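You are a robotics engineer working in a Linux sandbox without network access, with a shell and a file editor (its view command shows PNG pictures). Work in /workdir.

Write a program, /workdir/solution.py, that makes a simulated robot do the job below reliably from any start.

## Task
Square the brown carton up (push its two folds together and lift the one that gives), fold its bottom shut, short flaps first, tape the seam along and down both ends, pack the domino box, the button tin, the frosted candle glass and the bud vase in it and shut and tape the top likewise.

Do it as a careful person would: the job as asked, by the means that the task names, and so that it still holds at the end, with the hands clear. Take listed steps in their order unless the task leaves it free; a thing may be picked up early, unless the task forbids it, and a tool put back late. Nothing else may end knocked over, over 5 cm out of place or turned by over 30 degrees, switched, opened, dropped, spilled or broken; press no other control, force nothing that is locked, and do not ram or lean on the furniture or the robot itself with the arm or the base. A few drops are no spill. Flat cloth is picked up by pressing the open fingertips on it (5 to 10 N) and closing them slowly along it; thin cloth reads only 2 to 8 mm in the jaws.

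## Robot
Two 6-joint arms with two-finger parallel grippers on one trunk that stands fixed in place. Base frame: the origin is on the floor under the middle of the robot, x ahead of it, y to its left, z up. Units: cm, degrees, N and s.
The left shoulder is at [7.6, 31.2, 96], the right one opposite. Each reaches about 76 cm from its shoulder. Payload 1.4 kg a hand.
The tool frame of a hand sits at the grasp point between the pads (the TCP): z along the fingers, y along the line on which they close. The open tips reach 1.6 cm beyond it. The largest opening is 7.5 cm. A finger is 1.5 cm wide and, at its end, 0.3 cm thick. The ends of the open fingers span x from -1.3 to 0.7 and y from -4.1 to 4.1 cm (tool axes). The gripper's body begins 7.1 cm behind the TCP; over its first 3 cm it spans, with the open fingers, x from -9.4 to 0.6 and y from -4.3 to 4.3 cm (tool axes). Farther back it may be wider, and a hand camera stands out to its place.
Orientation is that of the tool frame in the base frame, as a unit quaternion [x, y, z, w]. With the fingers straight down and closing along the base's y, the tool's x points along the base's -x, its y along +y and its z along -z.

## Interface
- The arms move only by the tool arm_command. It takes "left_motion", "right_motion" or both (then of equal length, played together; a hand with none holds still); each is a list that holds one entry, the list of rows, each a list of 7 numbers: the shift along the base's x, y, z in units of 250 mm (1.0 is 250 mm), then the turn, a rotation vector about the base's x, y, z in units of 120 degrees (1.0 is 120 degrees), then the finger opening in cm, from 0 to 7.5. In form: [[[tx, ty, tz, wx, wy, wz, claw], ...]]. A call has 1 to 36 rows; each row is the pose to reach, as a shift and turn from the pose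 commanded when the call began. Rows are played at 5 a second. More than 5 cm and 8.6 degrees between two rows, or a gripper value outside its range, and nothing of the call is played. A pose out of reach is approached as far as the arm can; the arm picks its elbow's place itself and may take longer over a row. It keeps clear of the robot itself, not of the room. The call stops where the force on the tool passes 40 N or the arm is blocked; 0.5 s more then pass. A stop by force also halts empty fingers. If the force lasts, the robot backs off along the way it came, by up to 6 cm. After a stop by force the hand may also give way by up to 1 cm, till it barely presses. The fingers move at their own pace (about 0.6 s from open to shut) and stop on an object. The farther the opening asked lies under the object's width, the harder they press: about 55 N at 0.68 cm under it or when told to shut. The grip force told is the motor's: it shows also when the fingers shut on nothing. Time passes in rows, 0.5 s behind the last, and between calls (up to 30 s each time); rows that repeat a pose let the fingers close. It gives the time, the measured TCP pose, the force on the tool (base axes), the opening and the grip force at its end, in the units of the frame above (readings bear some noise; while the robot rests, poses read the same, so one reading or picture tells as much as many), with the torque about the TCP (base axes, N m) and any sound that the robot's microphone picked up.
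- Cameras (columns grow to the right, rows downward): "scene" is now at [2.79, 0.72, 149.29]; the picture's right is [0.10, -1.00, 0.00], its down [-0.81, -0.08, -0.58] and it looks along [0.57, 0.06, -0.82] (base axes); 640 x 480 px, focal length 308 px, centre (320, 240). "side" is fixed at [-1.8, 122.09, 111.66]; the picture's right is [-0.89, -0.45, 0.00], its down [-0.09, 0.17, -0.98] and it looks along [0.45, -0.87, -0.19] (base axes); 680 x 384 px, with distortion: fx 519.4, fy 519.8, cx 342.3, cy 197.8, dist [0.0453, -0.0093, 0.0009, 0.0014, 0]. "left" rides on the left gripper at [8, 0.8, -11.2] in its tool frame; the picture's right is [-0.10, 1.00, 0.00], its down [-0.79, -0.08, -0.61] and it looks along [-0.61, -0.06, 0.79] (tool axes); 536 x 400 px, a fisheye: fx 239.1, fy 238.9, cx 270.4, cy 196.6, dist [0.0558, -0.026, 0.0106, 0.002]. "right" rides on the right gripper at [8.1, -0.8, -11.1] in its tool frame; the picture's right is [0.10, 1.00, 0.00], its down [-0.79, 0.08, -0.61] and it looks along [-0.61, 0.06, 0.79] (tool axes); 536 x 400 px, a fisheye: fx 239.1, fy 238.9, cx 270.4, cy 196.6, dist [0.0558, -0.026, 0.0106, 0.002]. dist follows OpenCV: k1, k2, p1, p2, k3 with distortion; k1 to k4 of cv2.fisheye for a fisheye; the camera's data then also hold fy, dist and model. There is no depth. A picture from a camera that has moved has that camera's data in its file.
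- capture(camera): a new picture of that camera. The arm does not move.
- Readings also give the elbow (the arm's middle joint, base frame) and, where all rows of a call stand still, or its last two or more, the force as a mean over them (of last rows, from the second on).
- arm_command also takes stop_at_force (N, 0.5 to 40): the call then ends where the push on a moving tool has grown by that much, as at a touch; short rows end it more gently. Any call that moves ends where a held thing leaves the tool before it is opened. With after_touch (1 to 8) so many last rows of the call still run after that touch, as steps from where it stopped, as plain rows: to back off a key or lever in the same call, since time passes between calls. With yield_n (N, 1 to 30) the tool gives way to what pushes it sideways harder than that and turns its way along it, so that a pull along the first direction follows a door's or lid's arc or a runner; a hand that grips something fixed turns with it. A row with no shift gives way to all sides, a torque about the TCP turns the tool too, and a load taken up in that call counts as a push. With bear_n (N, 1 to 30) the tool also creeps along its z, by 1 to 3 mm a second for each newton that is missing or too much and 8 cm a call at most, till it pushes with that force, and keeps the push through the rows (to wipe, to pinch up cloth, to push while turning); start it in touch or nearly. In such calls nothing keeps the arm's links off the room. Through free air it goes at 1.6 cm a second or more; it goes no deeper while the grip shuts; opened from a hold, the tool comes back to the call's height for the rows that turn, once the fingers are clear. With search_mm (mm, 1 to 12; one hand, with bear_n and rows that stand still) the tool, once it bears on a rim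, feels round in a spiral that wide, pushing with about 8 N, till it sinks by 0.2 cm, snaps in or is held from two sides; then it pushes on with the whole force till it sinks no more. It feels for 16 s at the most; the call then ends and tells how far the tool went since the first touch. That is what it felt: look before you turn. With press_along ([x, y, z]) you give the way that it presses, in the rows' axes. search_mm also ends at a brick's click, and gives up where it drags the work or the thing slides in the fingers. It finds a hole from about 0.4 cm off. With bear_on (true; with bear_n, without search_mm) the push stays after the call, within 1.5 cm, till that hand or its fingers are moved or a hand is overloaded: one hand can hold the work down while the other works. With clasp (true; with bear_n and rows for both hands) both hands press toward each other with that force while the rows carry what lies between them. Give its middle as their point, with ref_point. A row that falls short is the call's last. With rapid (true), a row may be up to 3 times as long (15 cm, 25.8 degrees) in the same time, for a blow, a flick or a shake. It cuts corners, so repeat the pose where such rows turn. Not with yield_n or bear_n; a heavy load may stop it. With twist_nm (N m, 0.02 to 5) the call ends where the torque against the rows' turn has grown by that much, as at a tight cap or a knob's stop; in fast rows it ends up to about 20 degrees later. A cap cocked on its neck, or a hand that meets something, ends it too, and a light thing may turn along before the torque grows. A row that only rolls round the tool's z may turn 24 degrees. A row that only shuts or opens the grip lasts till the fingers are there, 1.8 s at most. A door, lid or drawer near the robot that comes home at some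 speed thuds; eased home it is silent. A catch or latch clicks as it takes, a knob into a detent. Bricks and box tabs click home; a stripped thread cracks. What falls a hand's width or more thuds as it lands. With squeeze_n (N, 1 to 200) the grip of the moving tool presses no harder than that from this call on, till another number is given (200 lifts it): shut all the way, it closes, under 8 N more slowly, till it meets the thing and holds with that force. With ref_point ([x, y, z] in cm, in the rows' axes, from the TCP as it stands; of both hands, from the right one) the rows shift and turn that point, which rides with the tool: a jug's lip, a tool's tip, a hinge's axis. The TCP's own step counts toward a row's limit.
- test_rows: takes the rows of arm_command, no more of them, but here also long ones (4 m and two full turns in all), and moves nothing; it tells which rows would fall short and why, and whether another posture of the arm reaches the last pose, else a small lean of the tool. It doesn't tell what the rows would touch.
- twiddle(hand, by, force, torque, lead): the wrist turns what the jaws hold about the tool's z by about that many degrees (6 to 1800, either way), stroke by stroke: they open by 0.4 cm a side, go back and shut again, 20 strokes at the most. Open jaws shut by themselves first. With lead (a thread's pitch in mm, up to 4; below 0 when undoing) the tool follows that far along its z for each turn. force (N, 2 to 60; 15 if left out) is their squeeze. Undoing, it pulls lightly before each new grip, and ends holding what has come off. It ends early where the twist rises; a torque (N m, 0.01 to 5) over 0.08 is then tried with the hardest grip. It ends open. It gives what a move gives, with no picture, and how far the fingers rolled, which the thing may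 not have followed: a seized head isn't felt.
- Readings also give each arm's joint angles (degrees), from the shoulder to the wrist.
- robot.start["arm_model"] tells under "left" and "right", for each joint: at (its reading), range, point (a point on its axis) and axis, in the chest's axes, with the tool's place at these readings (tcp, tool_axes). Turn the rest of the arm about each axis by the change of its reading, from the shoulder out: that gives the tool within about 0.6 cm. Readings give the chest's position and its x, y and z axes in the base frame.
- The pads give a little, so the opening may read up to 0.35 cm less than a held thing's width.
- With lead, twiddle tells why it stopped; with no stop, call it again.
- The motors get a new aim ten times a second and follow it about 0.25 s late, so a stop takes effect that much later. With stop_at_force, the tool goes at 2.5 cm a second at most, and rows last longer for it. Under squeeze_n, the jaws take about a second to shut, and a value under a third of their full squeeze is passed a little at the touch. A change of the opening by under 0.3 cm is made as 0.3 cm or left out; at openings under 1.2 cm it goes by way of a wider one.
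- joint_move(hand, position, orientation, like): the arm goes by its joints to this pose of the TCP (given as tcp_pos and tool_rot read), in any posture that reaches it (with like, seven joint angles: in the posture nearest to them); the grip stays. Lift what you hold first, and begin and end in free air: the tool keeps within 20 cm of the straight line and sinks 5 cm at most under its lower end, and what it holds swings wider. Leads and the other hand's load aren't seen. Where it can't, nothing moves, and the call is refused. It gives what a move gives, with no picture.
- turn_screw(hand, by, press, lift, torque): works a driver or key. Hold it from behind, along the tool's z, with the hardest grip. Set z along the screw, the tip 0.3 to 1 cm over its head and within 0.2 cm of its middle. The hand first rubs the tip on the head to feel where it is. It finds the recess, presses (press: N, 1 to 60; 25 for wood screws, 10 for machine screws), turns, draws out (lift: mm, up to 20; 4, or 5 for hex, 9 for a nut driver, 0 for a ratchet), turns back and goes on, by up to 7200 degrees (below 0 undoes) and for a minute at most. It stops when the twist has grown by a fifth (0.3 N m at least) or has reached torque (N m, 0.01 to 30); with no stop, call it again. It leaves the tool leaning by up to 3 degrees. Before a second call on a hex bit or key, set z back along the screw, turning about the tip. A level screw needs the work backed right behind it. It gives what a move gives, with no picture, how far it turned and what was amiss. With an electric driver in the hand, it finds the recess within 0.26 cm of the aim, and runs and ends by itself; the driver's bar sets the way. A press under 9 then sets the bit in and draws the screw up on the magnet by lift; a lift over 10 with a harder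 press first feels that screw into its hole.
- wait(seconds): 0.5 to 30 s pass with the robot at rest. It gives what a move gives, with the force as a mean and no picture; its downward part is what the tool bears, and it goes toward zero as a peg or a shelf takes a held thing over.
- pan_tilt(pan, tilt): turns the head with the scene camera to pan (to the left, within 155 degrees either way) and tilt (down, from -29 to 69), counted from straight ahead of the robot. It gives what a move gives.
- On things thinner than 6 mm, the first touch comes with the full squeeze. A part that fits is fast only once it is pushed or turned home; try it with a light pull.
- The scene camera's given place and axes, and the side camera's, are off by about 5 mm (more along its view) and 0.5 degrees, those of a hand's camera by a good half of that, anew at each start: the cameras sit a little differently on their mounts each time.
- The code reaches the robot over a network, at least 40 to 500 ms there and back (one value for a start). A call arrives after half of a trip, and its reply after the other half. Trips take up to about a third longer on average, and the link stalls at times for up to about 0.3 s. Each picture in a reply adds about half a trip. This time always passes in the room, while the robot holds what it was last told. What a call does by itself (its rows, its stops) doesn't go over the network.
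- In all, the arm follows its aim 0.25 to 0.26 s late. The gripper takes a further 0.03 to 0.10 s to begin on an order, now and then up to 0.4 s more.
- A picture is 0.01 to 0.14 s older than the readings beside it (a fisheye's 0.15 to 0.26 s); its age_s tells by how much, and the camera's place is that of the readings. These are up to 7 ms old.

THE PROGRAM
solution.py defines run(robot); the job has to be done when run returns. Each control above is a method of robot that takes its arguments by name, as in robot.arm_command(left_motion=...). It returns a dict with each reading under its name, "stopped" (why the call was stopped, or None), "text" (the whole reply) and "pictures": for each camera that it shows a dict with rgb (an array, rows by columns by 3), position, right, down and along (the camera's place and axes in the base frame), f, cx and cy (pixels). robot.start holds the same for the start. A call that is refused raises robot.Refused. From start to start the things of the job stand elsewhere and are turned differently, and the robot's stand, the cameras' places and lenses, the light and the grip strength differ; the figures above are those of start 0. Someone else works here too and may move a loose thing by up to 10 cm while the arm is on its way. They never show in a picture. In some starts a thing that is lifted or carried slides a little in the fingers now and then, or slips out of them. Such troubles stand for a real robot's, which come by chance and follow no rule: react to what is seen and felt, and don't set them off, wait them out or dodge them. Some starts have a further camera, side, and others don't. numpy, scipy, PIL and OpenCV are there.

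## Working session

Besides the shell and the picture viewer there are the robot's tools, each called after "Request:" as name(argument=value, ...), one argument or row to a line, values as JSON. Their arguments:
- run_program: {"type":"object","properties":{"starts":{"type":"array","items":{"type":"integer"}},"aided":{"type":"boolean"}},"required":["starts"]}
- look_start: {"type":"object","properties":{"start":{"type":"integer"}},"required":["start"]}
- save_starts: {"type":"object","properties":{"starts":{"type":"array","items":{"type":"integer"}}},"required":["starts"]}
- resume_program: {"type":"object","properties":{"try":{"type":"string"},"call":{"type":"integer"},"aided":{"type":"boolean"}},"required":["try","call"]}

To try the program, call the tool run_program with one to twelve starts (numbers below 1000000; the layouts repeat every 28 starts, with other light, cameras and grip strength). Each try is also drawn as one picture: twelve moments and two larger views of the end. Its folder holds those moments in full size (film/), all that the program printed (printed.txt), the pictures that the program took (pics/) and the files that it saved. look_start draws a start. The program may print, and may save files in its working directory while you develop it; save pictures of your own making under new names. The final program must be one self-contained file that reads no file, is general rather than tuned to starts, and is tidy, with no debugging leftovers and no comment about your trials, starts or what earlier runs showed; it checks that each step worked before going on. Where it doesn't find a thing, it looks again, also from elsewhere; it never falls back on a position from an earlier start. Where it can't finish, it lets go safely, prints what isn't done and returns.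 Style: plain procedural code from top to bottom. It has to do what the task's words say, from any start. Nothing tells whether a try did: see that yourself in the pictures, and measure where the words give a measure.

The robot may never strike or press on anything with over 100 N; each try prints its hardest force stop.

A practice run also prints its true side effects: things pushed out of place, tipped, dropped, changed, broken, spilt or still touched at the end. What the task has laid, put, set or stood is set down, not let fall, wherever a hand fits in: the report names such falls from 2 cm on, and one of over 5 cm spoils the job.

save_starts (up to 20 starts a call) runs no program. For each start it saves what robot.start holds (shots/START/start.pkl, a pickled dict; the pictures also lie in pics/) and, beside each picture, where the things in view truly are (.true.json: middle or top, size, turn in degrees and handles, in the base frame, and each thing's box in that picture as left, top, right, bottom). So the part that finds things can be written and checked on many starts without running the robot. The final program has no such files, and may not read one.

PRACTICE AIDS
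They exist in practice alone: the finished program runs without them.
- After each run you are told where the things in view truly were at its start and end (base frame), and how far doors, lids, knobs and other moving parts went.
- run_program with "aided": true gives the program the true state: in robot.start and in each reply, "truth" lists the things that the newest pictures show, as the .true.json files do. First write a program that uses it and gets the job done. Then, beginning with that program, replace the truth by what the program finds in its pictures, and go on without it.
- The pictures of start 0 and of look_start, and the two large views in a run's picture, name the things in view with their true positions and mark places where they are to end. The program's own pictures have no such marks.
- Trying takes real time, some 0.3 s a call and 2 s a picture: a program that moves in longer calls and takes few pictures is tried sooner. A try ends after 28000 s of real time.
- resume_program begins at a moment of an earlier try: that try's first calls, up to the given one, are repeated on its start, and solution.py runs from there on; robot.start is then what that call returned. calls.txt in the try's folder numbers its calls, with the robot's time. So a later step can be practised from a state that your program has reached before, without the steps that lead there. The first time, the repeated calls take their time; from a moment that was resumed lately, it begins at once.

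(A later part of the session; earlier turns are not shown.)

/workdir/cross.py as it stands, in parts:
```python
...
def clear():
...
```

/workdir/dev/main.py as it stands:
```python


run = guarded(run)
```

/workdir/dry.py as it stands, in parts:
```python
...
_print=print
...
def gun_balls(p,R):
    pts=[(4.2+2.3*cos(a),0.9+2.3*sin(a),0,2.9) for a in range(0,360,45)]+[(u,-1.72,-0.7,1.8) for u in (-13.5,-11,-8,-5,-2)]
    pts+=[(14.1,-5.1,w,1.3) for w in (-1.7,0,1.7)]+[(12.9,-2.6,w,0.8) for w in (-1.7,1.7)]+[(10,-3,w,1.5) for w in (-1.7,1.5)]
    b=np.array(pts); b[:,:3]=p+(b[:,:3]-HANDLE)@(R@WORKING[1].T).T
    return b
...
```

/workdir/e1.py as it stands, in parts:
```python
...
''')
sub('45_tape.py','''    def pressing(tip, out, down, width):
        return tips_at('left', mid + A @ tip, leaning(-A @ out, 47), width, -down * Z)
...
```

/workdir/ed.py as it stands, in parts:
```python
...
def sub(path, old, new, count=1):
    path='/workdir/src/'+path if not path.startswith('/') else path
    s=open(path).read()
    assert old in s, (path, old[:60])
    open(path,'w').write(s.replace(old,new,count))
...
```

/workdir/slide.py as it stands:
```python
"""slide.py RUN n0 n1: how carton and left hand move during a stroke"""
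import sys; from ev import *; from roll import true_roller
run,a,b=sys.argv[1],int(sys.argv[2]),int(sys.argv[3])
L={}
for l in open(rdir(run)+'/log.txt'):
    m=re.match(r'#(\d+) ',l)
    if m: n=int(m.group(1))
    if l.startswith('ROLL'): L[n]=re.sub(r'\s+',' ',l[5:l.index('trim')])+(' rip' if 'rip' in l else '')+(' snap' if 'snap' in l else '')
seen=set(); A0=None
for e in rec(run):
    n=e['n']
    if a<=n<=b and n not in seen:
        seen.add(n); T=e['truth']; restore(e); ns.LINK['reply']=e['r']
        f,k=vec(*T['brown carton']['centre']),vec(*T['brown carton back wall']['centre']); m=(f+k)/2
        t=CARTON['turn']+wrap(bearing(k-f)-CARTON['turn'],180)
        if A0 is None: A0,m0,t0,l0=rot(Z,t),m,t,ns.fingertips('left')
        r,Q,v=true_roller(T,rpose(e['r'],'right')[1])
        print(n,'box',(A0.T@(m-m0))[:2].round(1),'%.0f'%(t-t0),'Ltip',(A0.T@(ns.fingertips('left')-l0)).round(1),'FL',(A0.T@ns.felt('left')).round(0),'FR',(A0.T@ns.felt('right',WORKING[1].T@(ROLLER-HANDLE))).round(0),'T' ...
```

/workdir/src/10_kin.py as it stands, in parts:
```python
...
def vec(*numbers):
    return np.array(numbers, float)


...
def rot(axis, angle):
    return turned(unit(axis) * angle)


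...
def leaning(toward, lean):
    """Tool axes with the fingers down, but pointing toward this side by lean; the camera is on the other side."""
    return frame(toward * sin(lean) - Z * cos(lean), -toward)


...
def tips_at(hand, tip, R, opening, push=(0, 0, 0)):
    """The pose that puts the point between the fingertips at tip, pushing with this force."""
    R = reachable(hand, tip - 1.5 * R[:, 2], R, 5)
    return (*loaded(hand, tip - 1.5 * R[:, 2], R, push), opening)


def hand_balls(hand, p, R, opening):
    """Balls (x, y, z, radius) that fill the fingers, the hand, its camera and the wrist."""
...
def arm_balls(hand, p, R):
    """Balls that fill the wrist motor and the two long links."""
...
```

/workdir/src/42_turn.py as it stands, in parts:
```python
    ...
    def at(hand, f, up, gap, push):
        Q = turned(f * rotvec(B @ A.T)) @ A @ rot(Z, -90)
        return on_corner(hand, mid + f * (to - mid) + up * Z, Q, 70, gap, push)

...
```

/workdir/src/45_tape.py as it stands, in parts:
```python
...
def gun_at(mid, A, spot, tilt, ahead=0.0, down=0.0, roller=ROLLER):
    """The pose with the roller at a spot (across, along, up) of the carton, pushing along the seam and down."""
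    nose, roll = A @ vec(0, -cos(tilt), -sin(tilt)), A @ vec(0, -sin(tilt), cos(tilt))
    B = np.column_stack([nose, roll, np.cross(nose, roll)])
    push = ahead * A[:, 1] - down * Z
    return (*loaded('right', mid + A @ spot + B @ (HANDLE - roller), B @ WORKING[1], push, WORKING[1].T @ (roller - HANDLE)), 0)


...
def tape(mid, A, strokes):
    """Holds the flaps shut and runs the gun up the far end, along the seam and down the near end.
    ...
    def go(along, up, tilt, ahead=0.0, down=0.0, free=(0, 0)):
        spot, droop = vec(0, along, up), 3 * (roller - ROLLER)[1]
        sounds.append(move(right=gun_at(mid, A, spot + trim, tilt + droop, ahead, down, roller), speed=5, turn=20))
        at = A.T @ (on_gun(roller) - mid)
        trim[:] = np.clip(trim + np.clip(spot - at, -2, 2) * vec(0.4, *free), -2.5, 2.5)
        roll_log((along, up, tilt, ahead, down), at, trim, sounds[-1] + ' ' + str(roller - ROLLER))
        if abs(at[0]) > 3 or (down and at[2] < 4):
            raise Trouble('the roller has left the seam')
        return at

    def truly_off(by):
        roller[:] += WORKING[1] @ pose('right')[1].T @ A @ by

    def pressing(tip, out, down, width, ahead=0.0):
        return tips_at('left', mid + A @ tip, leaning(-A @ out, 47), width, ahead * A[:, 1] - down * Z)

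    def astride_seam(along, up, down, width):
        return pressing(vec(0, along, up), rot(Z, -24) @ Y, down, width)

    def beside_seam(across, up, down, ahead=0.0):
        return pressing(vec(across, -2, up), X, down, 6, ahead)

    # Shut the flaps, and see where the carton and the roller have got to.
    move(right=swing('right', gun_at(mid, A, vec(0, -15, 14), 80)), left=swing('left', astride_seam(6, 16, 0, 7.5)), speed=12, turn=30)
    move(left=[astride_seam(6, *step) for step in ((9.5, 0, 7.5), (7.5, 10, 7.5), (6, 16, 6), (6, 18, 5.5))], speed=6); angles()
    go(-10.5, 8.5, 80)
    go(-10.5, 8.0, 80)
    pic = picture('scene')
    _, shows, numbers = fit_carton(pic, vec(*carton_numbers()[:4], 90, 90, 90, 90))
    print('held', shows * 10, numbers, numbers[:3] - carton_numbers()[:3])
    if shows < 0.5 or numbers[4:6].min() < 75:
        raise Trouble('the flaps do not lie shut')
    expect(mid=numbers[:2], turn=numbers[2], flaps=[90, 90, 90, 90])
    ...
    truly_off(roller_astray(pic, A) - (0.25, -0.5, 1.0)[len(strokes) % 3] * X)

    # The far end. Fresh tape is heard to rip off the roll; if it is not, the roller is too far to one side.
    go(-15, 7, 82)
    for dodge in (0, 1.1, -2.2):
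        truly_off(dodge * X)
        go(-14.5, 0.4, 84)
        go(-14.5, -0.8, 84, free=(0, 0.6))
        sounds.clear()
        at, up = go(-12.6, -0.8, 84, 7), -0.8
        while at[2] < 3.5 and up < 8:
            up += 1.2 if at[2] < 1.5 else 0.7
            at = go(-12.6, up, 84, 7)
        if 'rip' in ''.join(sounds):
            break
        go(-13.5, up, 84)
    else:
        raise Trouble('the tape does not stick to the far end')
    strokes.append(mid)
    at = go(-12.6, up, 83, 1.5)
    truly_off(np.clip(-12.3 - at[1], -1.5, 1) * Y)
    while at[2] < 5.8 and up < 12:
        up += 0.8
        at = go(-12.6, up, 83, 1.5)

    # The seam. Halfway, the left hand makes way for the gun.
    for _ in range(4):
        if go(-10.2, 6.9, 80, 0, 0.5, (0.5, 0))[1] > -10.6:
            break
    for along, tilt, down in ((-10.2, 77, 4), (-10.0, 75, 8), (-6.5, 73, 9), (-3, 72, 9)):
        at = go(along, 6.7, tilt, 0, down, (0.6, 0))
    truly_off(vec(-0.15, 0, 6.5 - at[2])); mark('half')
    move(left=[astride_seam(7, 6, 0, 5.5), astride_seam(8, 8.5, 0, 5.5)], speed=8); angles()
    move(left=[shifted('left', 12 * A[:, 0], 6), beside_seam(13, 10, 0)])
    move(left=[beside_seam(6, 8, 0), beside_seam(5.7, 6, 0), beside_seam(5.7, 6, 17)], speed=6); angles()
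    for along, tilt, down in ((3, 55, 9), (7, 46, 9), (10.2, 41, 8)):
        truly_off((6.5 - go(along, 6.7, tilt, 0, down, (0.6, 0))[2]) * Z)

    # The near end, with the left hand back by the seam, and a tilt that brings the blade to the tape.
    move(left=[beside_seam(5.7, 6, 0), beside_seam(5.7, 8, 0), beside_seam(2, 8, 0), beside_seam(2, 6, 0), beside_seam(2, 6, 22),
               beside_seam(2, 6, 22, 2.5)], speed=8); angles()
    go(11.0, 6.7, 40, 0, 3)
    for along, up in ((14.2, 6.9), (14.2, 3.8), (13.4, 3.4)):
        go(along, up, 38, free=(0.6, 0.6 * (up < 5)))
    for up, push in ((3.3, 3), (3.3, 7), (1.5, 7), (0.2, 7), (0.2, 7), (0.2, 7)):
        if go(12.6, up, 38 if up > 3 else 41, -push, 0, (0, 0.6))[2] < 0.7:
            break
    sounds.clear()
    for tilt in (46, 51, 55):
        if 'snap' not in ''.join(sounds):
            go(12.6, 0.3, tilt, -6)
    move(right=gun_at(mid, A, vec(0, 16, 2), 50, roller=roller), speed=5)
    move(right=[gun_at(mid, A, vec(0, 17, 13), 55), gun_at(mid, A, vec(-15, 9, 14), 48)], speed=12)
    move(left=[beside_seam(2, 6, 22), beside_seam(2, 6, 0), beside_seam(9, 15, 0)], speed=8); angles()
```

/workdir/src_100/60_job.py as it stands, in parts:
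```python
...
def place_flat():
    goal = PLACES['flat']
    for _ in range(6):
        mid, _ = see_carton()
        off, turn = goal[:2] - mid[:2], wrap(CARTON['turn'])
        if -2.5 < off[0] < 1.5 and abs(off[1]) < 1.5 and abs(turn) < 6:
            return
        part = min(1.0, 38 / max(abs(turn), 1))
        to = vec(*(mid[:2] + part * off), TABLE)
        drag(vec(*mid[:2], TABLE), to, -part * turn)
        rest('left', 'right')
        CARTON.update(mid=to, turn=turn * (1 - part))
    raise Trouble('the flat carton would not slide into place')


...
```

```bash
cd /workdir && grep -v '^#' runs/111_start10/log.txt | cut -c1-170 | head -70; cat dryjob.py dry.py | head -170
```

```text
     wall 87.8 bot 88 90 90 90 [47.   1.  86.6] 84.4
VAR 34 true lean 30.6 roll -0.8 F [ -0.1  -1.3 -18.3] tips [0.7 4.6 5.2]
  ff 4 FL [  0.    2.4 -18.4] box [0. 0. 0.] Ltip [-0.2  0.3 -0. ]
  ff 7 FL [  0.    5.2 -18.5] box [0. 0. 0.] Ltip [-0.2  0.3 -0. ]
  ff 10 FL [  0.1   8.1 -18.5] box [0. 0. 0.] Ltip [-0.3  0.4 -0.1]
  ff 13 FL [ -0.2  10.2 -19.6] box [-0.   0.2  0.2] Ltip [-0.3  0.8  0. ]
     wall 87.6 bot 87 90 90 90 [47.8  0.4 86.6] 81.8
VAR 37 true lean 33.7 roll -1.0 F [  0.1  -1.6 -18.4] tips [0.4 4.7 5.2]
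  ff 4 FL [  0.3   2.1 -18.5] box [0. 0. 0.] Ltip [-0.3  0.3 -0. ]
  ff 7 FL [  0.3   4.9 -18.6] box [0. 0. 0.] Ltip [-0.3  0.4 -0. ]
  ff 10 FL [  0.3   7.6 -18.8] box [0. 0. 0.] Ltip [-0.3  0.5 -0. ]
  ff 13 FL [  0.4  10.6 -18.3] box [-0.   0.1  0.1] Ltip [-0.3  0.6 -0.3]
     wall 87.5 bot 87 90 90 90 [48.5  0.  86.6] 77.7
VAR 40 true lean 36.1 roll -1.2 F [ -0.2  -2.3 -19.2] tips [0.4 5.  5.2]
  ff 4 FL [  0.2   1.6 -19. ] box [0. 0. 0.] Ltip [-0.3  0.2 -0.1]
  ff 7 FL [  0.2   4.4 -19. ] box [0. 0. 0.] Ltip [-0.3  0.3 -0.1]
  ff 10 FL [  0.4   7.5 -18.4] box [0. 0. 0.] Ltip [-0.4  0.4 -0.3]
  ff 13 FL [  0.4  10.3 -18.5] box [0.  0.  0.1] Ltip [-0.4  0.5 -0.3]
     wall 87.6 bot 88 90 90 90 [49.3 -0.6 86.6] 72.6
VAR 43 true lean 39.7 roll -0.6 F [ -0.6  -2.  -19.1] tips [0.6 4.9 5.1]
  ff 4 FL [ -0.1   2.3 -18.2] box [0. 0. 0.] Ltip [-0.4  0.2 -0.3]
  ff 7 FL [  0.    5.2 -18.1] box [0. 0. 0.] Ltip [-0.4  0.3 -0.3]
  ff 10 FL [  0.1   8.2 -17.8] box [0. 0. 0.] Ltip [-0.4  0.4 -0.5]
Traceback (most recent call last):
  File "solution.py", line 1927, in run
    job(robot)
    ~~~^^^^^^^
  File "solution.py", line 1958, in job
    move(left=[hold(6, down, width, s * ff, across=1.5 * across)] * 2, speed=5)
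    ~~~~^^^^^^^^^^^^^^^^^^^^^^^^^^^^^^^^^^^^^^^^^^^^^^^^^^^^^^^^^^^^^^^^^^^^^^^
  File "solution.py", line 1770, in move
    return _move(*a, **kw)
  File "solution.py", line 278, in move
    raise Trouble(reply['stopped'] or 'a pose was out of reach')
<run_path>.Trouble: stopped in row 3 (left hand): the arm was blocked (hand on something outside); the commanded pose is now the measured one

END 277 t=566
exec(open('/workdir/dry.py').read())
import time
OUT=[]; EDG={}
def dev_begin(r): pass
def call(*a,**k): pass
def look(): pass
def look_for(*a): EDGES.update(EDG)
def calibrate(): pass
def seen_aside(*a): return 0*Z
def grip(hand,w,f=30):
    AIM[hand]=(*AIM[hand][:2],w); return max(w,0.3)
def opening(hand): return AIM[hand][2] or (HANDLING[CUR[0]][0] if CUR[0] else 0.3)
def tape_missing(*a): return 0
def withdraw(): OUT.append('WITHDRAW')
def print(*a):
    if a and isinstance(a[0],str) and a[0].startswith(('Trouble','Not')): OUT.append(' '.join(map(str,a))[:60])
import pickle; LEAF=pickle.load(open('/workdir/leaf.pkl','rb'))
def see_carton():
    CARTON.update(GUESSES[-1] if GUESSES else {}); GUESSES.clear(); st=CARTON['stance']
    z=TABLE+(0.4 if abs(CARTON['shear'])>80 else 7.6 if st is LYING else 11.35 if st is ON_END else 5.2 if CARTON['shut'] else 12.6)
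    CARTON['mid']=vec(*CARTON['mid'][:2],z)
    WORLD['carton']=(CARTON['mid'],CARTON['turn']); SIZE['carton']=(25.2,37.4,1.0) if abs(CARTON['shear'])>80 else (15.7,22.7,17.8)
    return CARTON['mid'],rot(Z,CARTON['turn'])
def picture(c): return None
def fit_carton(pic,start): return 1,1,start
def roller_astray(*a): return 0*Z
def tips(h): return AIM[h][0]
CUR=[None]
def wrapf(n):
    f=globals()[n]
    def g(*a,**k):
        OUT.append(n[:2]+':'+CUR[0][:4] if n=='set_down' else 'draw:'+a[0][:4] if n=='draw_nearer' else 'drag')
        return f(*a,**k)
    globals()[n]=g
for n in ('set_down','draw_nearer','drag'): wrapf(n)
_take=take
def take(hand,name,p,R):
    CUR[0]=name; return _take(hand,name,p,R)
_move=move
def move(*a,**k):
    n=len(TRACK); r=_move(*a,**k)
    fs=inspect.stack(0)
    for i in range(n,len(TRACK)):
        t=list(TRACK[i]); t[0]=[f.function for f in fs[1:6]]; t[5]=[fs[1].lineno]; t.append(CUR[0]); TRACK[i]=t
    return r
def audit():
    o={}
    def put(k,v,t):
        k=(k,[f for f in t[0] if f not in('go','squeeze','grip','rise','pinch')][0])
        if v<o.get(k,(99,))[0]: o[k]=(v,t[5][0])
    for t in TRACK[::1]:
        tag,A,dev,W,held,line,cur=t
        B={h:allballs(h,A[h]) for h in SIDE}
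        gunwork=any(f in tag for f in('move_gun','seal')) or held
        if held and 'tape' in tag: B['right']=np.vstack([B['right'],gun_balls(*A['right'][:2])])
        b=np.vstack(list(B.values())); low=b[b[:,2]-b[:,3]<96]
        if dev>17 and 'put_in' not in tag or dev>20: put('dev',-dev,t)
        if min(room(h,*A[h][:2]) for h in SIDE)<1: put('room',min(room(h,*A[h][:2]) for h in SIDE),t)
        if len(low):
          for n,(m,yw) in W.items():
            if n==cur and any(f in tag for f in('take','set_down','put_in','rise','lower','let_go')) or 'draw_nearer' in tag and n in('button tin','domino box'): continue
            if n=='carton' and (not any(f in tag for f in('pack','seal')) or 'put_in' in tag or 'tape' in tag): continue
            if n=='tape gun':
                if not gunwork: put(n,bgap(low,gun_lying((m,yw))),t)
            elif n=='leaflet': put(n,gap_to_block(low,*block_of(n)),t)
            else: put(n,gap_to_block(low,vec(*m[:2],TABLE+SIZE[n][2]/2),rot(Z,yw),vec(*SIZE[n])/2),t)
        if np.linalg.norm(A['left'][0]-A['right'][0])<45: put('arms',bgap(B['left'],B['right'])+1.2,t)
        put('wall',(b[:,1]-b[:,3]).min()-EDGES['right']+3.3,t)
        put('trunk',min(gap_to_trunk(hand_balls(h,*A[h])) for h in SIDE)+1.9,t)
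    return ['%s/%s@%d %.1f'%(k[0][:9],k[1],l,v) for k,(v,l) in o.items() if v<1.5]
def setup(s):
    T=truth(s); c,yaw=flat_of(s)
    sh=T.get('tall shaker',{}).get('centre') or list(vec(*T['short shaker']['centre'])+(4,-14,0))
    d,e=round((sh[0]-31.5)/5)*5,round((sh[1]-26)/5)*5
    table(d,e); EDG.update(EDGES); reset(); OUT.clear()
    WORLD['leaflet']=LEAF[s]; PACKED.clear(); PLACES.clear(); TRIED.clear()
    for n in THINGS: WORLD[n]=(vec(*T[n]['centre']),0 if is_round(n) else T[n]['yaw'])
    A=rot(Z,yaw+90)
    CARTON.clear(); CARTON.update(mid=c-7.5*A[:,1],turn=yaw+90,shear=-FLAT,stance=LYING,shut=False,flaps=[0,0,0,0]); see_carton()
    return d,e
if __name__=='__main__':
  for s in map(int,sys.argv[1:]):
    de=setup(s); t=time.time()
    try: run(None); r='ok'
    except Trouble as x: r=str(x)
    _print(s,de,r,'%.0fs'%(time.time()-t),*[o for o in OUT if o!='se:tape'],'|',', '.join(audit()),flush=True)
"""kinematic dry run: perfect robot, records gaps"""
import glob,sys,inspect
from tl import truth,flat_of
exec(''.join(open(f).read() for f in sorted(glob.glob('/workdir/src/*.py'))))
np.set_printoptions(suppress=True,linewidth=200,precision=1)
_print=print
def nop(*a,**k): pass
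angles=body=tell=mark=roll_log=snap=settle=print=nop
def true_aside(*a): return 0
TRACK=[]
def loaded(hand,p,R,push,at=None): return p,R
def pose(hand): return AIM[hand][:2]
def opening(hand): return max(AIM[hand][2],0.3)
def move(left=None,right=None,speed=20.,turn=38.,**how):
    tag=[f.function for f in inspect.stack(0)[1:5]]
    line=[f.lineno for f in inspect.stack(0)[1:3]]
    ways={h:w if isinstance(w,list) else [w] for h,w in (('left',left),('right',right)) if w}
    for k in range(max(map(len,ways.values()))):
        start=dict(AIM); goal={h:w[min(k,len(w)-1)] for h,w in ways.items()}
        n=int(max(rows_apart(start[h],goal[h],2.5,8) for h in ways)+.999) or 1
        for f in np.arange(1,n+1)/n:
            dev=0
            for h in ways:
                p,R=between(start[h],goal[h],f); Q=reachable(h,p,R); AIM[h]=(p,Q,goal[h][2])
                dev=max(dev,np.linalg.norm(rotvec(Q@R.T)))
            TRACK.append((tag,dict(AIM),dev,dict(WORLD),LOAD['right'][0]>5,line))
    return 'rip'
def gun_balls(p,R):
    pts=[(4.2+2.3*cos(a),0.9+2.3*sin(a),0,2.9) for a in range(0,360,45)]+[(u,-1.72,-0.7,1.8) for u in (-13.5,-11,-8,-5,-2)]
    pts+=[(14.1,-5.1,w,1.3) for w in (-1.7,0,1.7)]+[(12.9,-2.6,w,0.8) for w in (-1.7,1.7)]+[(10,-3,w,1.5) for w in (-1.7,1.5)]
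    b=np.array(pts); b[:,:3]=p+(b[:,:3]-HANDLE)@(R@WORKING[1].T).T
    return b
def gun_lying(place):
    return gun_balls(*gun_grasp(place,*WORKING))
def allballs(h,P): return np.vstack([hand_balls(h,*P[:2],P[2]),arm_balls(h,*P[:2])])
def bgap(a,b): return float((np.linalg.norm(a[:,None,:3]-b[None,:,:3],axis=2)-a[:,None,3]-b[None,:,3]).min())
def reset():
    TRACK.clear()
    for h in SIDE: AIM[h]=(vec(31,34*SIDE[h],105),leaning(X,20),7.5); LOAD[h]=EMPTY
def table(d,e):
    WORLD.clear()
    WORLD.update({'tall shaker':(vec(31.5+d,26+e),-81),'short shaker':(vec(27.5+d,40+e),-101),'tape gun':(vec(39.9+d,-40.8+e),6)})
    EDGES.update(near=18+d,right=-62+e,left=58+e,foot=63+d)
def rate(gun=False,lim=5,where=False):
    o={}
    def put(k,v,line):
        if k not in o or v<o[k][0]: o[k]=(v,line)
    for tag,A,dev,W,held,line in TRACK:
        B={h:allballs(h,A[h]) for h in SIDE}
        if held and gun: B['right']=np.vstack([B['right'],gun_balls(*A['right'][:2])])
        b=np.vstack(list(B.values()))
        put('-dev',-dev,line); put('room',min(room(h,*A[h][:2]) for h in SIDE)+1.9,line)
        put('shaker',min(gap_to_block(b,*block_of(n)) for n in WORLD if 'shaker' in n),line)
        k=(b[:,2]<101)&(abs(b[:,1])<30)
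        if k.any(): put('leaf',(((EDGES['foot']-b[k,0])*cos(30)+(b[k,2]-74)*sin(30))-b[k,3]).min(),line)
        if not gun: put('gun',bgap(b,gun_lying(W['tape gun'])),line)
        put('arms',bgap(B['left'],B['right']),line)
        put('trunk',min(gap_to_trunk(hand_balls(h,*A[h])) for h in SIDE),line)
    return ' '.join('%s %.1f%s'%(k,v,'@%d'%l[0] if where else '') for k,(v,l) in o.items() if v<(lim if k!='-dev' else -1))
```

```bash
cd /workdir
for a in "109_start7 266 304" "109_start7 547 588" "109_start14 261 298" "109_start14 521 560" "109_start8 510 548"; do echo $a; ./py slide.py $a | awk -F'T ' '/ 84\. 7\.| 83\.| 80\. 0| 77\.| 75\.| -7\.|snap/{split($1,a," FL"); print substr(a[1],1,22), $2}' | cut -c1-110 | awk '/ 84\. 7\./{l=$0;next} l{print l;l=""} {print}'; done; grep -h 'tape [0-9]' runs/109_*/log.txt
```

```text
109_start7 266 304
276 box [0. 0.] 0 Ltip [  0.1 -12.6   3.4] [-12.6 4.4 84. 7. 0. ] -> [ -0.2 -11. 4. ]  rip
277 box [0. 0.] 0 Ltip [  0.5 -12.6   3.3] [-12.6 4.4 83. 1.5 0. ] -> [ 0.3 -11.8 4.1] 
278 box [0. 0.] 0 Ltip [  0.9 -12.5   4.2] [-12.6 5.2 83. 1.5 0. ] -> [ 0.3 -12.2 4.9] 
279 box [0. 0.] 0 Ltip [  0.8 -12.1   5.6] [-12.6 6. 83. 1.5 0. ] -> [ 0.3 -11.8 6.3] 
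280 box [0. 0.] 0 Ltip [  1.2 -10.8   6.5] [-10.2 6.9 80. 0. 0.5] -> [ 0.7 -10.7 7.2]  rip
281 box [0. 0.] 0 Ltip [  1.1 -11.2   6.5] [-10.2 6.9 80. 0. 0.5] -> [ 0.6 -11.1 7.2] 
282 box [0. 0.] 0 Ltip [  0.7 -10.5   6.5] [-10.2 6.9 80. 0. 0.5] -> [ 0.1 -10.5 7.3] 
283 box [0. 0.] 0 Ltip [  0.3 -10.2   6.5] [-10.2 6.7 77. 0. 4. ] -> [-0.2 -9.9 7.1] 
284 box [0. 0.] 0 Ltip [ 0.2 -9.8  6.5] [-10. 6.7 75. 0. 8. ] -> [-0.5 -9.5 6.9] 
285 box [0. 0.] 0 Ltip [ 0.3 -7.5  6.5] [-6.5 6.7 73. 0. 9. ] -> [-0.3 -7.2 6.8]  rip
289 box [-0.1 -0. ] 0  [ 0.6 -3.4  6.5] 
290 box [-0. -0.] 0 Lt [0.2 3.1 6.5] [ 3. 6.7 55. 0. 9. ] -> [-0.3 3.6 6.5]  rip
291 box [0. 0.] 0 Ltip [0.2 6.7 6.4] [ 7. 6.7 46. 0. 9. ] -> [-0.1 7.2 6.5]  rip
292 box [0. 0.] 0 Ltip [0.5 9.5 6.5] [10.2 6.7 41. 0. 8. ] -> [ 0. 10.2 6.5]  rip
296 box [-0. -0.] 0 Lt [ 0.7 13.7  4.4] [14.2 3.8 38. 0. 0. ] -> [ 0.2 14.1 4.8] 
297 box [-0. -0.] 0 Lt [ 0.6 13.1  3.6] [13.4 3.4 38. 0. 0. ] -> [ 0.2 13.3 4. ] 
298 box [0. 0.] 0 Ltip [ 0.9 12.8  3.3] [12.6 3.3 38. -3. 0. ] -> [ 0.3 12.5 4. ]  rip
299 box [0. 0.] 0 Ltip [ 1.  12.6  3.4] [12.6 3.3 38. -7. 0. ] -> [ 0.2 12.3 4. ] 
300 box [0. 0.] 0 Ltip [ 1.2 12.7  0.9] [12.6 1.5 41. -7. 0. ] -> [ 0.4 12.2 1.7]  rip
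301 box [0. 0.] 0 Ltip [ 0.7 12.6 -0.6] [12.6 0.2 41. -7. 0. ] -> [ 0.1 12.2 0.1] 
302 box [0. 0.] 0 Ltip [ 0.5 12.5 -0.8] [12.6 0.3 46. -6. 0. ] -> [ 0.1 12.2 0.1] 
303 box [0. 0.] 0 Ltip [ 0.8 12.5 -0.7] [12.6 0.3 51. -6. 0. ] -> [ 0.4 12.1 0.1]  snap
304 box [0. 0.] 0 Ltip [ 1.2 15.5  2.6] 
109_start7 547 588
557 box [0. 0.] 0 Ltip [ -0.1 -12.5   2.7] [-12.6 4.9 84. 7. 0. ] -> [ 0.1 -11. 3.7] 
558 box [0. 0.] 0 Ltip [ -0.3 -12.7   3.1] [-12.6 4.9 83. 1.5 0. ] -> [ 0.1 -11.9 4.2] 
559 box [0. 0.] 0 Ltip [ -0.2 -12.5   3.9] [-12.6 5.7 83. 1.5 0. ] -> [ 0.1 -12.2 4.9] 
560 box [0. 0.] 0 Ltip [ -0.2 -12.5   4.4] [-12.6 6.5 83. 1.5 0. ] -> [ 0.1 -12.1 5.5] 
561 box [0. 0.] 0 Ltip [ -0.3 -12.2   5.6] [-12.6 7.3 83. 1.5 0. ] -> [ 0.1 -11.8 6.6] 
562 box [0. 0.] 0 Ltip [  0.2 -11.7   6.2] [-10.2 6.9 80. 0. 0.5] -> [ 0.4 -11.4 7.2] 
563 box [0. 0.] 0 Ltip [ -0.  -11.5   6.2] [-10.2 6.9 80. 0. 0.5] -> [ 0.2 -11.4 7.2] 
564 box [0. 0.] 0 Ltip [  0.  -11.5   6.3] [-10.2 6.9 80. 0. 0.5] -> [ 0.3 -11.1 7.4] 
565 box [0. 0.] 0 Ltip [ -0.1 -10.9   6.5] [-10.2 6.9 80. 0. 0.5] -> [ 0.3 -10.6 7.5] 
566 box [0. 0.] 0 Ltip [ -0.3 -10.3   6.5] [-10.2 6.7 77. 0. 4. ] -> [-0.1 -9.9 7.3]  rip
567 box [0. 0.] 0 Ltip [ -0.2 -10.1   6.4] [-10. 6.7 75. 0. 8. ] -> [-0.2 -9.5 7.1] 
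568 box [0. 0.] 0 Ltip [-0.  -7.5  6.5] [-6.5 6.7 73. 0. 9. ] -> [ 0.1 -7. 7. ]  rip
582 box [0. 0.] 0 Ltip [ 1.2 12.7  2.9] [12.6 3.3 38. -7. 0. ] -> [ 0.1 12.5 3.5] 
583 box [0. 0.] 0 Ltip [ 1.2 12.5  1.1] [12.6 1.5 41. -7. 0. ] -> [ 0.2 12.5 1.7]  rip
584 box [0. 0.] 0 Ltip [ 1.1 12.5 -0.6] [12.6 0.2 41. -7. 0. ] -> [ 0. 12.5 0.1]  rip snap
586 box [0. 0.] 0 Ltip [ 1.1 12.6 -0.7] [12.6 0.3 51. -6. 0. ] -> [ 0.2 12.4 0.2]  snap
109_start14 261 298
271 box [-0.2  0.1] -1 [  0.2 -12.4   3. ] [-12.6 4.9 84. 7. 0. ] -> [ -0.1 -11. 3.6] 
272 box [-0.2  0.1] -1 [  0.6 -12.6   3.7] [-12.6 4.9 83. 1.5 0. ] -> [ -0.1 -11.8 4.1] 
273 box [-0.2  0.1] -1 [  0.3 -12.6   5.3] [-12.6 5.7 83. 1.5 0. ] -> [ -0.2 -12.1 5.9] 
274 box [-0.2  0.1] -1 [  1.1 -11.1   6.4] [-10.2 6.9 80. 0. 0.5] -> [ 0.4 -11.2 7.1]  rip
275 box [-0.2  0.1] -1 [  0.9 -11.3   6.4] [-10.2 6.9 80. 0. 0.5] -> [ 0.1 -11.1 7.1] 
276 box [-0.2  0.1] -1 [  0.7 -10.9   6.5] [-10.2 6.9 80. 0. 0.5] -> [ 0. -10.7 7.2] 
277 box [-0.2  0.1] -1 [  0.8 -10.3   6.5] [-10.2 6.9 80. 0. 0.5] -> [ 0.1 -10.4 7.2] 
278 box [-0.2  0.1] -1 [ 0.7 -9.9  6.5] [-10.2 6.7 77. 0. 4. ] -> [ 0. -9.8 7.1] 
279 box [-0.2  0.1] -1 [ 0.2 -9.4  6.5] [-10. 6.7 75. 0. 8. ] -> [-0.2 -9.2 6.8] 
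280 box [-0.2  0.1] -1 [ 0.3 -7.3  6.5] [-6.5 6.7 73. 0. 9. ] -> [-0.2 -6.9 6.8]  rip
294 box [-0.2  0.1] -1 [ 0.1 12.7  3.5] [12.6 3.3 38. -7. 0. ] -> [ 0.2 12.1 4.3]  rip
295 box [-0.2  0.1] -1 [ 0.4 12.7  1.5] [12.6 1.5 41. -7. 0. ] -> [ 0.5 12.1 2.3]  rip
296 box [-0.2  0.1] -1 [ 0.1 12.5  0. ] [12.6 0.2 41. -7. 0. ] -> [ 0.4 12.1 0.8]  rip
297 box [-0.2  0.1] -1 [ 0.1 12.6 -0. ] [12.6 0.2 41. -7. 0. ] -> [ 0.4 12.1 0.8] 
298 box [-0.2  0.1] -1 [ 0.2 12.6 -0. ] [12.6 0.2 41. -7. 0. ] -> [ 0.3 12.1 0.8] 
109_start14 521 560
531 box [-0.  0.] -0 L [  0.1 -12.7   3.2] [-12.6 5.4 84. 7. 0. ] -> [ -0.1 -11.4 4. ] 
532 box [-0.  0.] -0 L [  0.2 -12.7   4. ] [-12.6 5.4 83. 1.5 0. ] -> [ 0. -12.2 4.7]  rip
533 box [-0.  0.] -0 L [  0.2 -12.7   4.3] [-12.6 6.2 83. 1.5 0. ] -> [ -0. -12.3 5. ] 
534 box [-0.  0.] -0 L [  0.3 -12.6   5.4] [-12.6 7. 83. 1.5 0. ] -> [ 0. -12. 6.1] 
535 box [-0.  0.] -0 L [  0.8 -11.4   6.3] [-10.2 6.9 80. 0. 0.5] -> [ 0.6 -11.2 7. ] 
536 box [-0.  0.] -0 L [  0.6 -11.5   6.3] [-10.2 6.9 80. 0. 0.5] -> [ 0.5 -11.2 7. ] 
537 box [-0.  0.] -0 L [  0.4 -11.    6.4] [-10.2 6.9 80. 0. 0.5] -> [ 0.4 -10.8 7.2] 
538 box [-0.  0.] -0 L [  0.3 -10.8   6.4] [-10.2 6.9 80. 0. 0.5] -> [ 0.2 -10.5 7.2] 
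539 box [-0.  0.] -0 L [ -0.  -10.2   6.5] [-10.2 6.7 77. 0. 4. ] -> [-0.2 -9.8 7.1]  rip
540 box [-0.  0.] -0 L [ -0.2 -10.    6.5] [-10. 6.7 75. 0. 8. ] -> [-0.3 -9.6 6.8] 
541 box [-0.  0.] -0 L [ 0.2 -7.7  6.5] [-6.5 6.7 73. 0. 9. ] -> [-0. -7.1 6.8]  rip
547 box [-0.  0.] -0 L [-0.2  6.5  6.4] [ 7. 6.7 46. 0. 9. ] -> [-0.2 7.1 6.5]  rip
549 box [-0.  0.] -0 L [-0.4  9.3  6.4] 
550 box [-0.  0.] -0 L [ 0.2 11.1  6.4] [11. 6.7 40. 0. 3. ] -> [ 0.2 11.6 6.9] 
551 box [-0.  0.] -0 L [ 1.  14.6  7.6] [14.2 6.9 38. 0. 0. ] -> [ 1. 15.2 8. ] 
552 box [-0.  0.] -0 L [-0.  14.   3.7] [14.2 3.8 38. 0. 0. ] -> [ 0. 14.4 4.2] 
553 box [-0.  0.] -0 L [ 0.1 13.   3.3] [13.4 3.4 38. 0. 0. ] -> [ 0.2 13.4 3.8] 
554 box [-0.  0.] -0 L [ 0.5 12.6  3.2] [12.6 3.3 38. -3. 0. ] -> [ 0.3 12.7 3.7]  rip
555 box [-0.  0.] -0 L [ 0.6 12.7  2.8] [12.6 3.3 38. -7. 0. ] -> [ 0.1 12.5 3.5] 
556 box [-0.  0.] -0 L [ 0.7 12.6  1.1] [12.6 1.5 41. -7. 0. ] -> [ 0.4 12.5 1.7]  rip
557 box [-0.  0.] -0 L [ 0.1 12.7 -0.6] [12.6 0.2 41. -7. 0. ] -> [-0.1 12.6 0.1]  rip snap
558 box [-0.  0.] -0 L [ 0.1 12.6 -0.7] [12.6 0.3 46. -6. 0. ] -> [ 0.1 12.5 0. ] 
559 box [-0.  0.] -0 L [ 0.3 12.7 -0.7] [12.6 0.3 51. -6. 0. ] -> [ 0.1 12.4 0.1]  snap
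560 box [-0.  0.] -0 L [ 1.7 15.5  2.7] 
109_start8 510 548
520 box [0. 0.] 0 Ltip [  0.  -12.5   2.8] [-12.6 5.4 84. 7. 0. ] -> [ 0. -11.2 3.8] 
521 box [0. 0.] 0 Ltip [ -0.2 -12.7   3.5] [-12.6 5.4 83. 1.5 0. ] -> [ -0.1 -12.1 4.7] 
522 box [0. 0.] 0 Ltip [ -0.1 -12.5   4.3] [-12.6 6.2 83. 1.5 0. ] -> [ -0.1 -12.2 5.5] 
523 box [0. 0.] 0 Ltip [ -0.1 -12.5   5. ] [-12.6 7. 83. 1.5 0. ] -> [ -0.1 -12.2 6.2] 
524 box [0. 0.] 0 Ltip [  0.6 -12.1   5.8] [-10.2 6.9 80. 0. 0.5] -> [ 0.6 -11.7 6.8] 
525 box [0. 0.] 0 Ltip [  0.4 -11.9   6. ] [-10.2 6.9 80. 0. 0.5] -> [ 0.4 -11.5 7.1] 
526 box [0. 0.] 0 Ltip [  0.5 -11.5   6.3] [-10.2 6.9 80. 0. 0.5] -> [ 0.3 -11.1 7.3] 
527 box [0. 0.] 0 Ltip [  0.5 -10.9   6.5] [-10.2 6.9 80. 0. 0.5] -> [ 0.4 -10.5 7.5] 
528 box [0. 0.] 0 Ltip [  0.3 -10.1   6.5] [-10.2 6.7 77. 0. 4. ] -> [ 0.1 -9.7 7.3]  rip
529 box [0. 0.] 0 Ltip [  0.2 -10.    6.5] [-10. 6.7 75. 0. 8. ] -> [-0.2 -9.3 7.1] 
530 box [0. 0.] 0 Ltip [ 0.1 -8.   6.5] [-6.5 6.7 73. 0. 9. ] -> [-0.1 -7.1 7.1]  rip
538 box [0. 0.] 0 Ltip [0.3 9.4 6.4] 
540 box [0. 0.] 0 Ltip [ 2.2 14.4  8.1] [14.2 6.9 38. 0. 0. ] -> [ 1.5 15.1 8.7] 
541 box [0. 0.] 0 Ltip [ 0.7 13.9  3.8] [14.2 3.8 38. 0. 0. ] -> [-0.1 14.4 4.2] 
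542 box [0. 0.] 0 Ltip [ 0.6 13.   3.1] [13.4 3.4 38. 0. 0. ] -> [-0. 13.4 3.5] 
543 box [0. 0.] 0 Ltip [ 1.  12.8  3. ] [12.6 3.3 38. -3. 0. ] -> [ 0.2 12.8 3.6]  rip
544 box [0. 0.] 0 Ltip [ 1.2 12.6  3.1] [12.6 3.3 38. -7. 0. ] -> [ 0.2 12.6 3.6] 
545 box [0. 0.] 0 Ltip [ 1.4 12.6  1.2] [12.6 1.5 41. -7. 0. ] -> [ 0.4 12.5 1.8]  rip
546 box [0. 0.] 0 Ltip [ 0.9 12.5 -0.5] [12.6 0.2 41. -7. 0. ] -> [ 0.1 12.5 0.1]  rip snap
547 box [0. 0.] 0 Ltip [ 1.1 12.7 -0.6] [12.6 0.3 46. -6. 0. ] -> [ 0.2 12.4 0.2] 
548 box [0. 0.] 0 Ltip [ 1.2 12.8 -0.6] [12.6 0.3 51. -6. 0. ] -> [ 0.2 12.3 0.4]  snap
tape 9998888888888888888888888888888888888988899888778
tape 9988888888888888888888888888898988899999999999999
tape 9988988888889988898998888999889989999999999999877
tape 9999989988988899998888989999999999999999999999999
tape 9998899888888888999888888888888888889998999899878
tape 9998888888888888888888899989988999999998899999999
```

```bash
cd /workdir && python - <<'E'
from ed import *
f='45_tape.py'
sub(f, "leaning(-A @ out, 47), width", "leaning(-A @ out, 34), width")
sub(f, "if abs(at[0]) > 3 or (down and at[2] < 4):", "if abs(at[0]) > 3 or (down and at[2] < 4) or (down > 3 and at[1] < along - 2.5):")
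sub(f, """    def astride_seam(along, up, down, width):
        return pressing(vec(0, along, up), rot(Z, -24) @ Y, down, width)
""", """    def astride_seam(along, up, down, width, ahead=0.0):
        return pressing(vec(0, along, up), rot(Z, -24) @ Y, down, width, ahead)
""")
sub(f, "(6, 16, 6), (6, 18, 5.5))]", "(6, 16, 6), (6, 18, 5.5, -1.5))]")
sub(f, """    for _ in range(4):
        if go(-10.2, 6.9, 80, 0, 0.5, (0.5, 0))[1] > -10.6:""", """    for _ in range(6):
        if go(-9.6, 6.9, 80, 0, 0.5, (0.5, 0))[1] > -10.3:""")
sub(f, """    go(11.0, 6.7, 40, 0, 3)
""", """    go(11.0, 6.7, 40, 0, 3)
    truly_off(0.55 * X)
""")
sub(f, """    sounds.clear()
    for tilt in (46, 51, 55):
        if 'snap' not in ''.join(sounds):
""", """    for tilt in (46, 51, 55):
        if 'snap' not in ''.join(sounds).split('rip')[-1]:
""")
E
./py dryjob.py 1 15 5 2 7 0 2>&1 | tail -20; grep -h "snap" runs/109_start7/log.txt | grep -o "heard.*" 
```

```text
1 (0, 0) ok 7s se:domi se:bud  se:fros drag se:butt | arms/fold_first@1000 1.3, arms/tape@1196 -0.9
15 (5, 0) ok 6s se:butt se:bud  se:fros drag | tall shak/square_up@866 1.3, arms/fold_first@1000 1.3, arms/tape@1196 -0.3
5 (10, 0) ok 4s se:domi se:bud  drag | arms/fold_first@1000 1.3, carton/take@769 0.8, arms/tape@1196 -0.3, carton/pack@748 1.1
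2 (15, 0) ok 4s drag se:domi se:butt se:fros | tall shak/square_up@865 1.3, arms/fold_first@1000 1.2, arms/tape@1196 -0.3
7 (15, -10) ok 17s se:domi se:fros drag draw:butt se:bud  se:butt | arms/fold_first@1000 0.8, carton/take@769 -0.6, arms/tape@1196 -0.7, carton/shift@748 -0.1
0 (15, -5) ok 4s se:bud  se:fros drag se:butt | arms/fold_first@1000 1.2, arms/tape@1196 -0.3
heard: snap']
heard: snap, rip']
heard: snap, rip']
heard: snap']
```

```bash
cd /workdir && grep -h -A1 "heard: .*snap" runs/109_start{7,8,14}/log.txt runs/108_start8/log.txt | grep ROLL | cut -c1-140; sed -n 1196p solution.py >/dev/null; python build.py dev/main.py; sed -n 1194,1197p solution.py; grep -h "heard: .*,.*" runs/10*/log.txt | grep -o "heard.*" | sort | uniq -c
```

```text
ROLL [12.6  0.3 51.  -6.   0. ] -> [ 0.4 12.1  0.1] trim [-1.3  0.3 -2.3] ['snap [0.4 0.8 1.3]']
ROLL [-12.6   2.8  84.    7.    0. ] -> [ -0.2 -11.    1.5] trim [ 0.   0.  -0.9] ['snap, rip [0.1 0.5 1.1]']
ROLL [12.6  0.2 41.  -7.   0. ] -> [ 0.  12.5  0.1] trim [-1.1  0.2 -1.7] ['snap, rip [0.6 0.8 1.2]']
ROLL [12.6  0.3 51.  -6.   0. ] -> [ 0.2 12.4  0.2] trim [-1.3  0.2 -1.7] ['snap [0.6 0.8 1.2]']
ROLL [12.6  0.3 51.  -6.   0. ] -> [ 0.3 12.   0.3] trim [-1.3  0.3 -2.5] ['snap [0.4 0.2 0.6]']
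ROLL [-12.6   2.8  84.    7.    0. ] -> [ -0.1 -11.2   1.4] trim [-0.1  0.  -1. ] ['snap, rip [-0.  -0.   1.3]']
ROLL [12.6  0.2 41.  -7.   0. ] -> [ 0.1 12.5  0.1] trim [-1.2  0.3 -1.8] ['snap, rip [0.3 0.2 1.5]']
ROLL [12.6  0.3 51.  -6.   0. ] -> [ 0.2 12.3  0.4] trim [-1.4  0.3 -1.8] ['snap [0.3 0.2 1.5]']
ROLL [12.6  0.3 51.  -6.   0. ] -> [ 0.2 11.9  0.8] trim [-1.7  0.6 -2.5] ['snap [ 0.4 -0.7  1.2]']
ROLL [-12.6   2.8  84.    7.    0. ] -> [ -0.1 -11.4   1.4] trim [-0.1  0.  -0.9] ['snap, rip [-0.2 -0.8  1.4]']
ROLL [12.6  0.2 41.  -7.   0. ] -> [-0.1 12.6  0.1] trim [-1.1  0.3 -1.8] ['snap, rip [ 0.1 -0.9  1.6]']
ROLL [12.6  0.3 51.  -6.   0. ] -> [ 0.1 12.4  0.1] trim [-1.2  0.3 -1.8] ['snap [ 0.1 -0.9  1.6]']
ROLL [12.6  0.3 51.  -6.   0. ] -> [ 0.2 11.8  0.2] trim [-0.7  0.2 -2. ] ['snap [0.3 0.1 0.7]']
    def go(along, up, tilt, ahead=0.0, down=0.0, free=(0, 0)):
        spot, droop = vec(0, along, up), 3 * (roller - ROLLER)[1]
        sounds.append(move(right=gun_at(mid, A, spot + trim, tilt + droop, ahead, down, roller), speed=5, turn=20))
        at = A.T @ (on_gun(roller) - mid)
     34 heard: rip, rip']
      1 heard: rip, snap']
     22 heard: snap, rip']
```

```bash
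cd /workdir && cat > t4.py <<'E'
"""gaps between the arms (and gun) in tape(), on real and commanded poses"""
exec(open('/workdir/dry.py').read())
src=open('/workdir/src/10_kin.py').read()
g={}; exec(src,g); real_loaded=g['loaded']
def names(h,P):
    a=hand_balls(h,*P[:2],P[2]); n=['finger']*len(a); n[-41:]=['plate']*30+['motor']*5+['stem']*5+['cam']
    return np.vstack([a,arm_balls(h,*P[:2])]), n+['wrist']*3+['fore']*7+['upper']*7
def gap(L,Rr,gun=True):
    a,na=names('left',L); b,nb=names('right',Rr)
    if gun:
        c=gun_balls(*Rr[:2]); b=np.vstack([b,c]); nb=nb+['roll']*8+['handle']*5+['nose']*9
    D=np.linalg.norm(a[:,None,:3]-b[None,:,:3],axis=2)-a[:,None,3]-b[None,:,3]; i,j=np.unravel_index(D.argmin(),D.shape)
    return '%.1f %s-%s'%(D[i,j],na[i],nb[j])
def pressing(mid,A,tip,out,down,width,lean,ahead=0): return tips_at('left',mid+A@tip,leaning(-A@out,lean),width,ahead*A[:,1]-down*Z)
if __name__=='__main__':
  for mid,turn in ((vec(46,0,86.6),76),(vec(48,-4.5,86.6),71.5),(vec(43,2,79.2),78),(vec(48,-4,79.2),72)):
    A=rot(Z,turn); _print(mid,turn)
    for lean,sw,along in ((47,-24,6),(34,-24,6),(36,-24,7),(36,-35,7)):
        o=[]
        for al,up,tilt,ah,dn in ((-12.6,3,84,7,0),(-10,6.7,75,0,8),(-6.5,6.7,73,0,9),(-3,6.7,72,0,9)):
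            loaded=lambda h,p,R,push,at=None:(p,R)
            r=gap(pressing(mid,A,vec(0,along,6),rot(Z,sw)@Y,18,5.5,lean),gun_at(mid,A,vec(0,al,up),tilt,ah,dn))
            loaded=real_loaded
            c=gap(pressing(mid,A,vec(0,along,6),rot(Z,sw)@Y,18,5.5,lean,-1.5),gun_at(mid,A,vec(0,al,up),tilt,ah,dn),False)
            o.append(r+' / '+c.split()[0])
        _print('  astride',lean,sw,along,' | '.join(o))
    for lean in (47,34):
        o=[]
        for ac,al,up,tilt,ah,dn in ((5.7,-3,6.7,72,0,9),(5.7,3,6.7,55,0,9),(5.7,10.2,6.7,41,0,8),(2,10.2,6.7,41,0,8),(2,12.6,0.3,51,-6,0)):
            loaded=lambda h,p,R,push,at=None:(p,R)
            r=gap(pressing(mid,A,vec(ac,-2,6),X,18,6,lean),gun_at(mid,A,vec(0,al,up),tilt,ah,dn))
            loaded=real_loaded
            c=gap(pressing(mid,A,vec(ac,-2,6),X,20,6,lean),gun_at(mid,A,vec(0,al,up),tilt,ah,dn),False)
            o.append(r+' / '+c.split()[0])
        _print('  beside',lean,' | '.join(o))
E
./py t4.py
```

```text
[46.   0.  86.6] 76
  astride 47 -24 6 15.9 finger-handle / 13.9 | 11.5 wrist-plate / 12.6 | 7.8 wrist-handle / 8.6 | 4.1 wrist-handle / 4.8
  astride 34 -24 6 11.8 wrist-plate / 9.1 | 6.6 wrist-plate / 7.4 | 3.4 wrist-handle / 3.4 | -0.3 wrist-handle / -0.4
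  astride 36 -24 7 13.5 wrist-plate / 10.8 | 8.1 wrist-plate / 9.0 | 4.7 wrist-plate / 5.2 | 1.4 wrist-handle / 1.4
  astride 36 -35 7 13.3 wrist-plate / 10.2 | 8.2 wrist-plate / 9.2 | 4.3 wrist-handle / 4.8 | 0.6 wrist-handle / 1.0
  beside 47 1.7 finger-roll / 8.7 | 1.5 finger-roll / 12.3 | 6.8 finger-roll / 14.8 | 5.4 finger-roll / 13.4 | 6.7 finger-roll / 9.8
  beside 34 -0.8 finger-roll / 6.4 | -1.1 finger-roll / 10.5 | 5.5 finger-roll / 13.3 | 5.3 finger-roll / 11.1 | 6.4 finger-roll / 7.2
[48.  -4.5 86.6] 71.5
  astride 47 -24 6 15.9 finger-handle / 13.9 | 11.5 wrist-plate / 12.7 | 7.7 wrist-handle / 8.6 | 4.0 wrist-handle / 4.8
  astride 34 -24 6 11.8 wrist-plate / 8.9 | 6.7 wrist-plate / 7.5 | 3.3 wrist-handle / 3.3 | -0.5 wrist-handle / -0.5
  astride 36 -24 7 13.5 wrist-plate / 10.7 | 8.2 wrist-plate / 9.1 | 4.8 wrist-plate / 5.2 | 1.2 wrist-handle / 1.3
  astride 36 -35 7 13.3 wrist-plate / 10.0 | 8.3 wrist-plate / 9.2 | 4.2 wrist-handle / 4.7 | 0.5 wrist-handle / 0.9
  beside 47 1.0 finger-roll / 9.2 | 1.0 finger-roll / 11.0 | 5.2 finger-roll / 13.9 | 3.9 finger-roll / 11.9 | 5.2 finger-roll / 8.2
  beside 34 -1.7 finger-roll / 6.1 | -1.7 finger-roll / 8.9 | 3.9 finger-roll / 12.1 | 3.4 plate-roll / 10.1 | 4.2 finger-roll / 5.6
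[43.   2.  79.2] 78
  astride 47 -24 6 15.9 finger-handle / 14.7 | 11.4 wrist-plate / 13.0 | 7.9 finger-roll / 9.0 | 4.2 wrist-handle / 5.2
  astride 34 -24 6 11.9 wrist-plate / 9.8 | 6.6 wrist-plate / 7.9 | 3.3 wrist-plate / 3.9 | -0.0 wrist-handle / 0.1
  astride 36 -24 7 13.6 wrist-plate / 11.5 | 8.1 wrist-plate / 9.5 | 4.6 wrist-plate / 5.7 | 1.6 wrist-handle / 1.9
  astride 36 -35 7 13.3 wrist-plate / 11.1 | 8.2 wrist-plate / 9.6 | 4.4 wrist-handle / 5.3 | 0.7 wrist-handle / 1.6
  beside 47 1.7 finger-roll / 8.7 | 1.5 finger-roll / 11.6 | 6.8 finger-roll / 17.6 | 5.4 finger-roll / 16.7 | 6.7 finger-roll / 13.8
  beside 34 -0.8 finger-roll / 6.3 | -1.0 finger-roll / 10.0 | 5.8 finger-roll / 16.7 | 5.3 finger-roll / 15.5 | 6.4 finger-roll / 12.5
[48.  -4.  79.2] 72
  astride 47 -24 6 15.9 finger-handle / 14.5 | 11.5 wrist-plate / 13.3 | 7.7 wrist-handle / 9.1 | 4.1 wrist-handle / 5.3
  astride 34 -24 6 11.8 wrist-plate / 9.7 | 6.7 wrist-plate / 8.3 | 3.3 wrist-handle / 3.9 | -0.5 wrist-handle / 0.1
  astride 36 -24 7 13.5 wrist-plate / 11.4 | 8.2 wrist-plate / 9.8 | 4.8 wrist-plate / 5.7 | 1.2 wrist-handle / 1.9
  astride 36 -35 7 13.3 wrist-plate / 10.7 | 8.3 wrist-plate / 9.8 | 4.2 wrist-handle / 5.3 | 0.5 wrist-handle / 1.5
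  beside 47 1.6 finger-roll / 9.9 | 1.4 finger-roll / 12.4 | 6.5 finger-roll / 15.8 | 5.2 finger-roll / 14.2 | 6.5 finger-roll / 9.3
  beside 34 -0.9 finger-roll / 7.5 | -1.2 finger-roll / 10.6 | 5.2 finger-roll / 14.2 | 4.6 finger-roll / 12.5 | 5.7 finger-roll / 7.0
```

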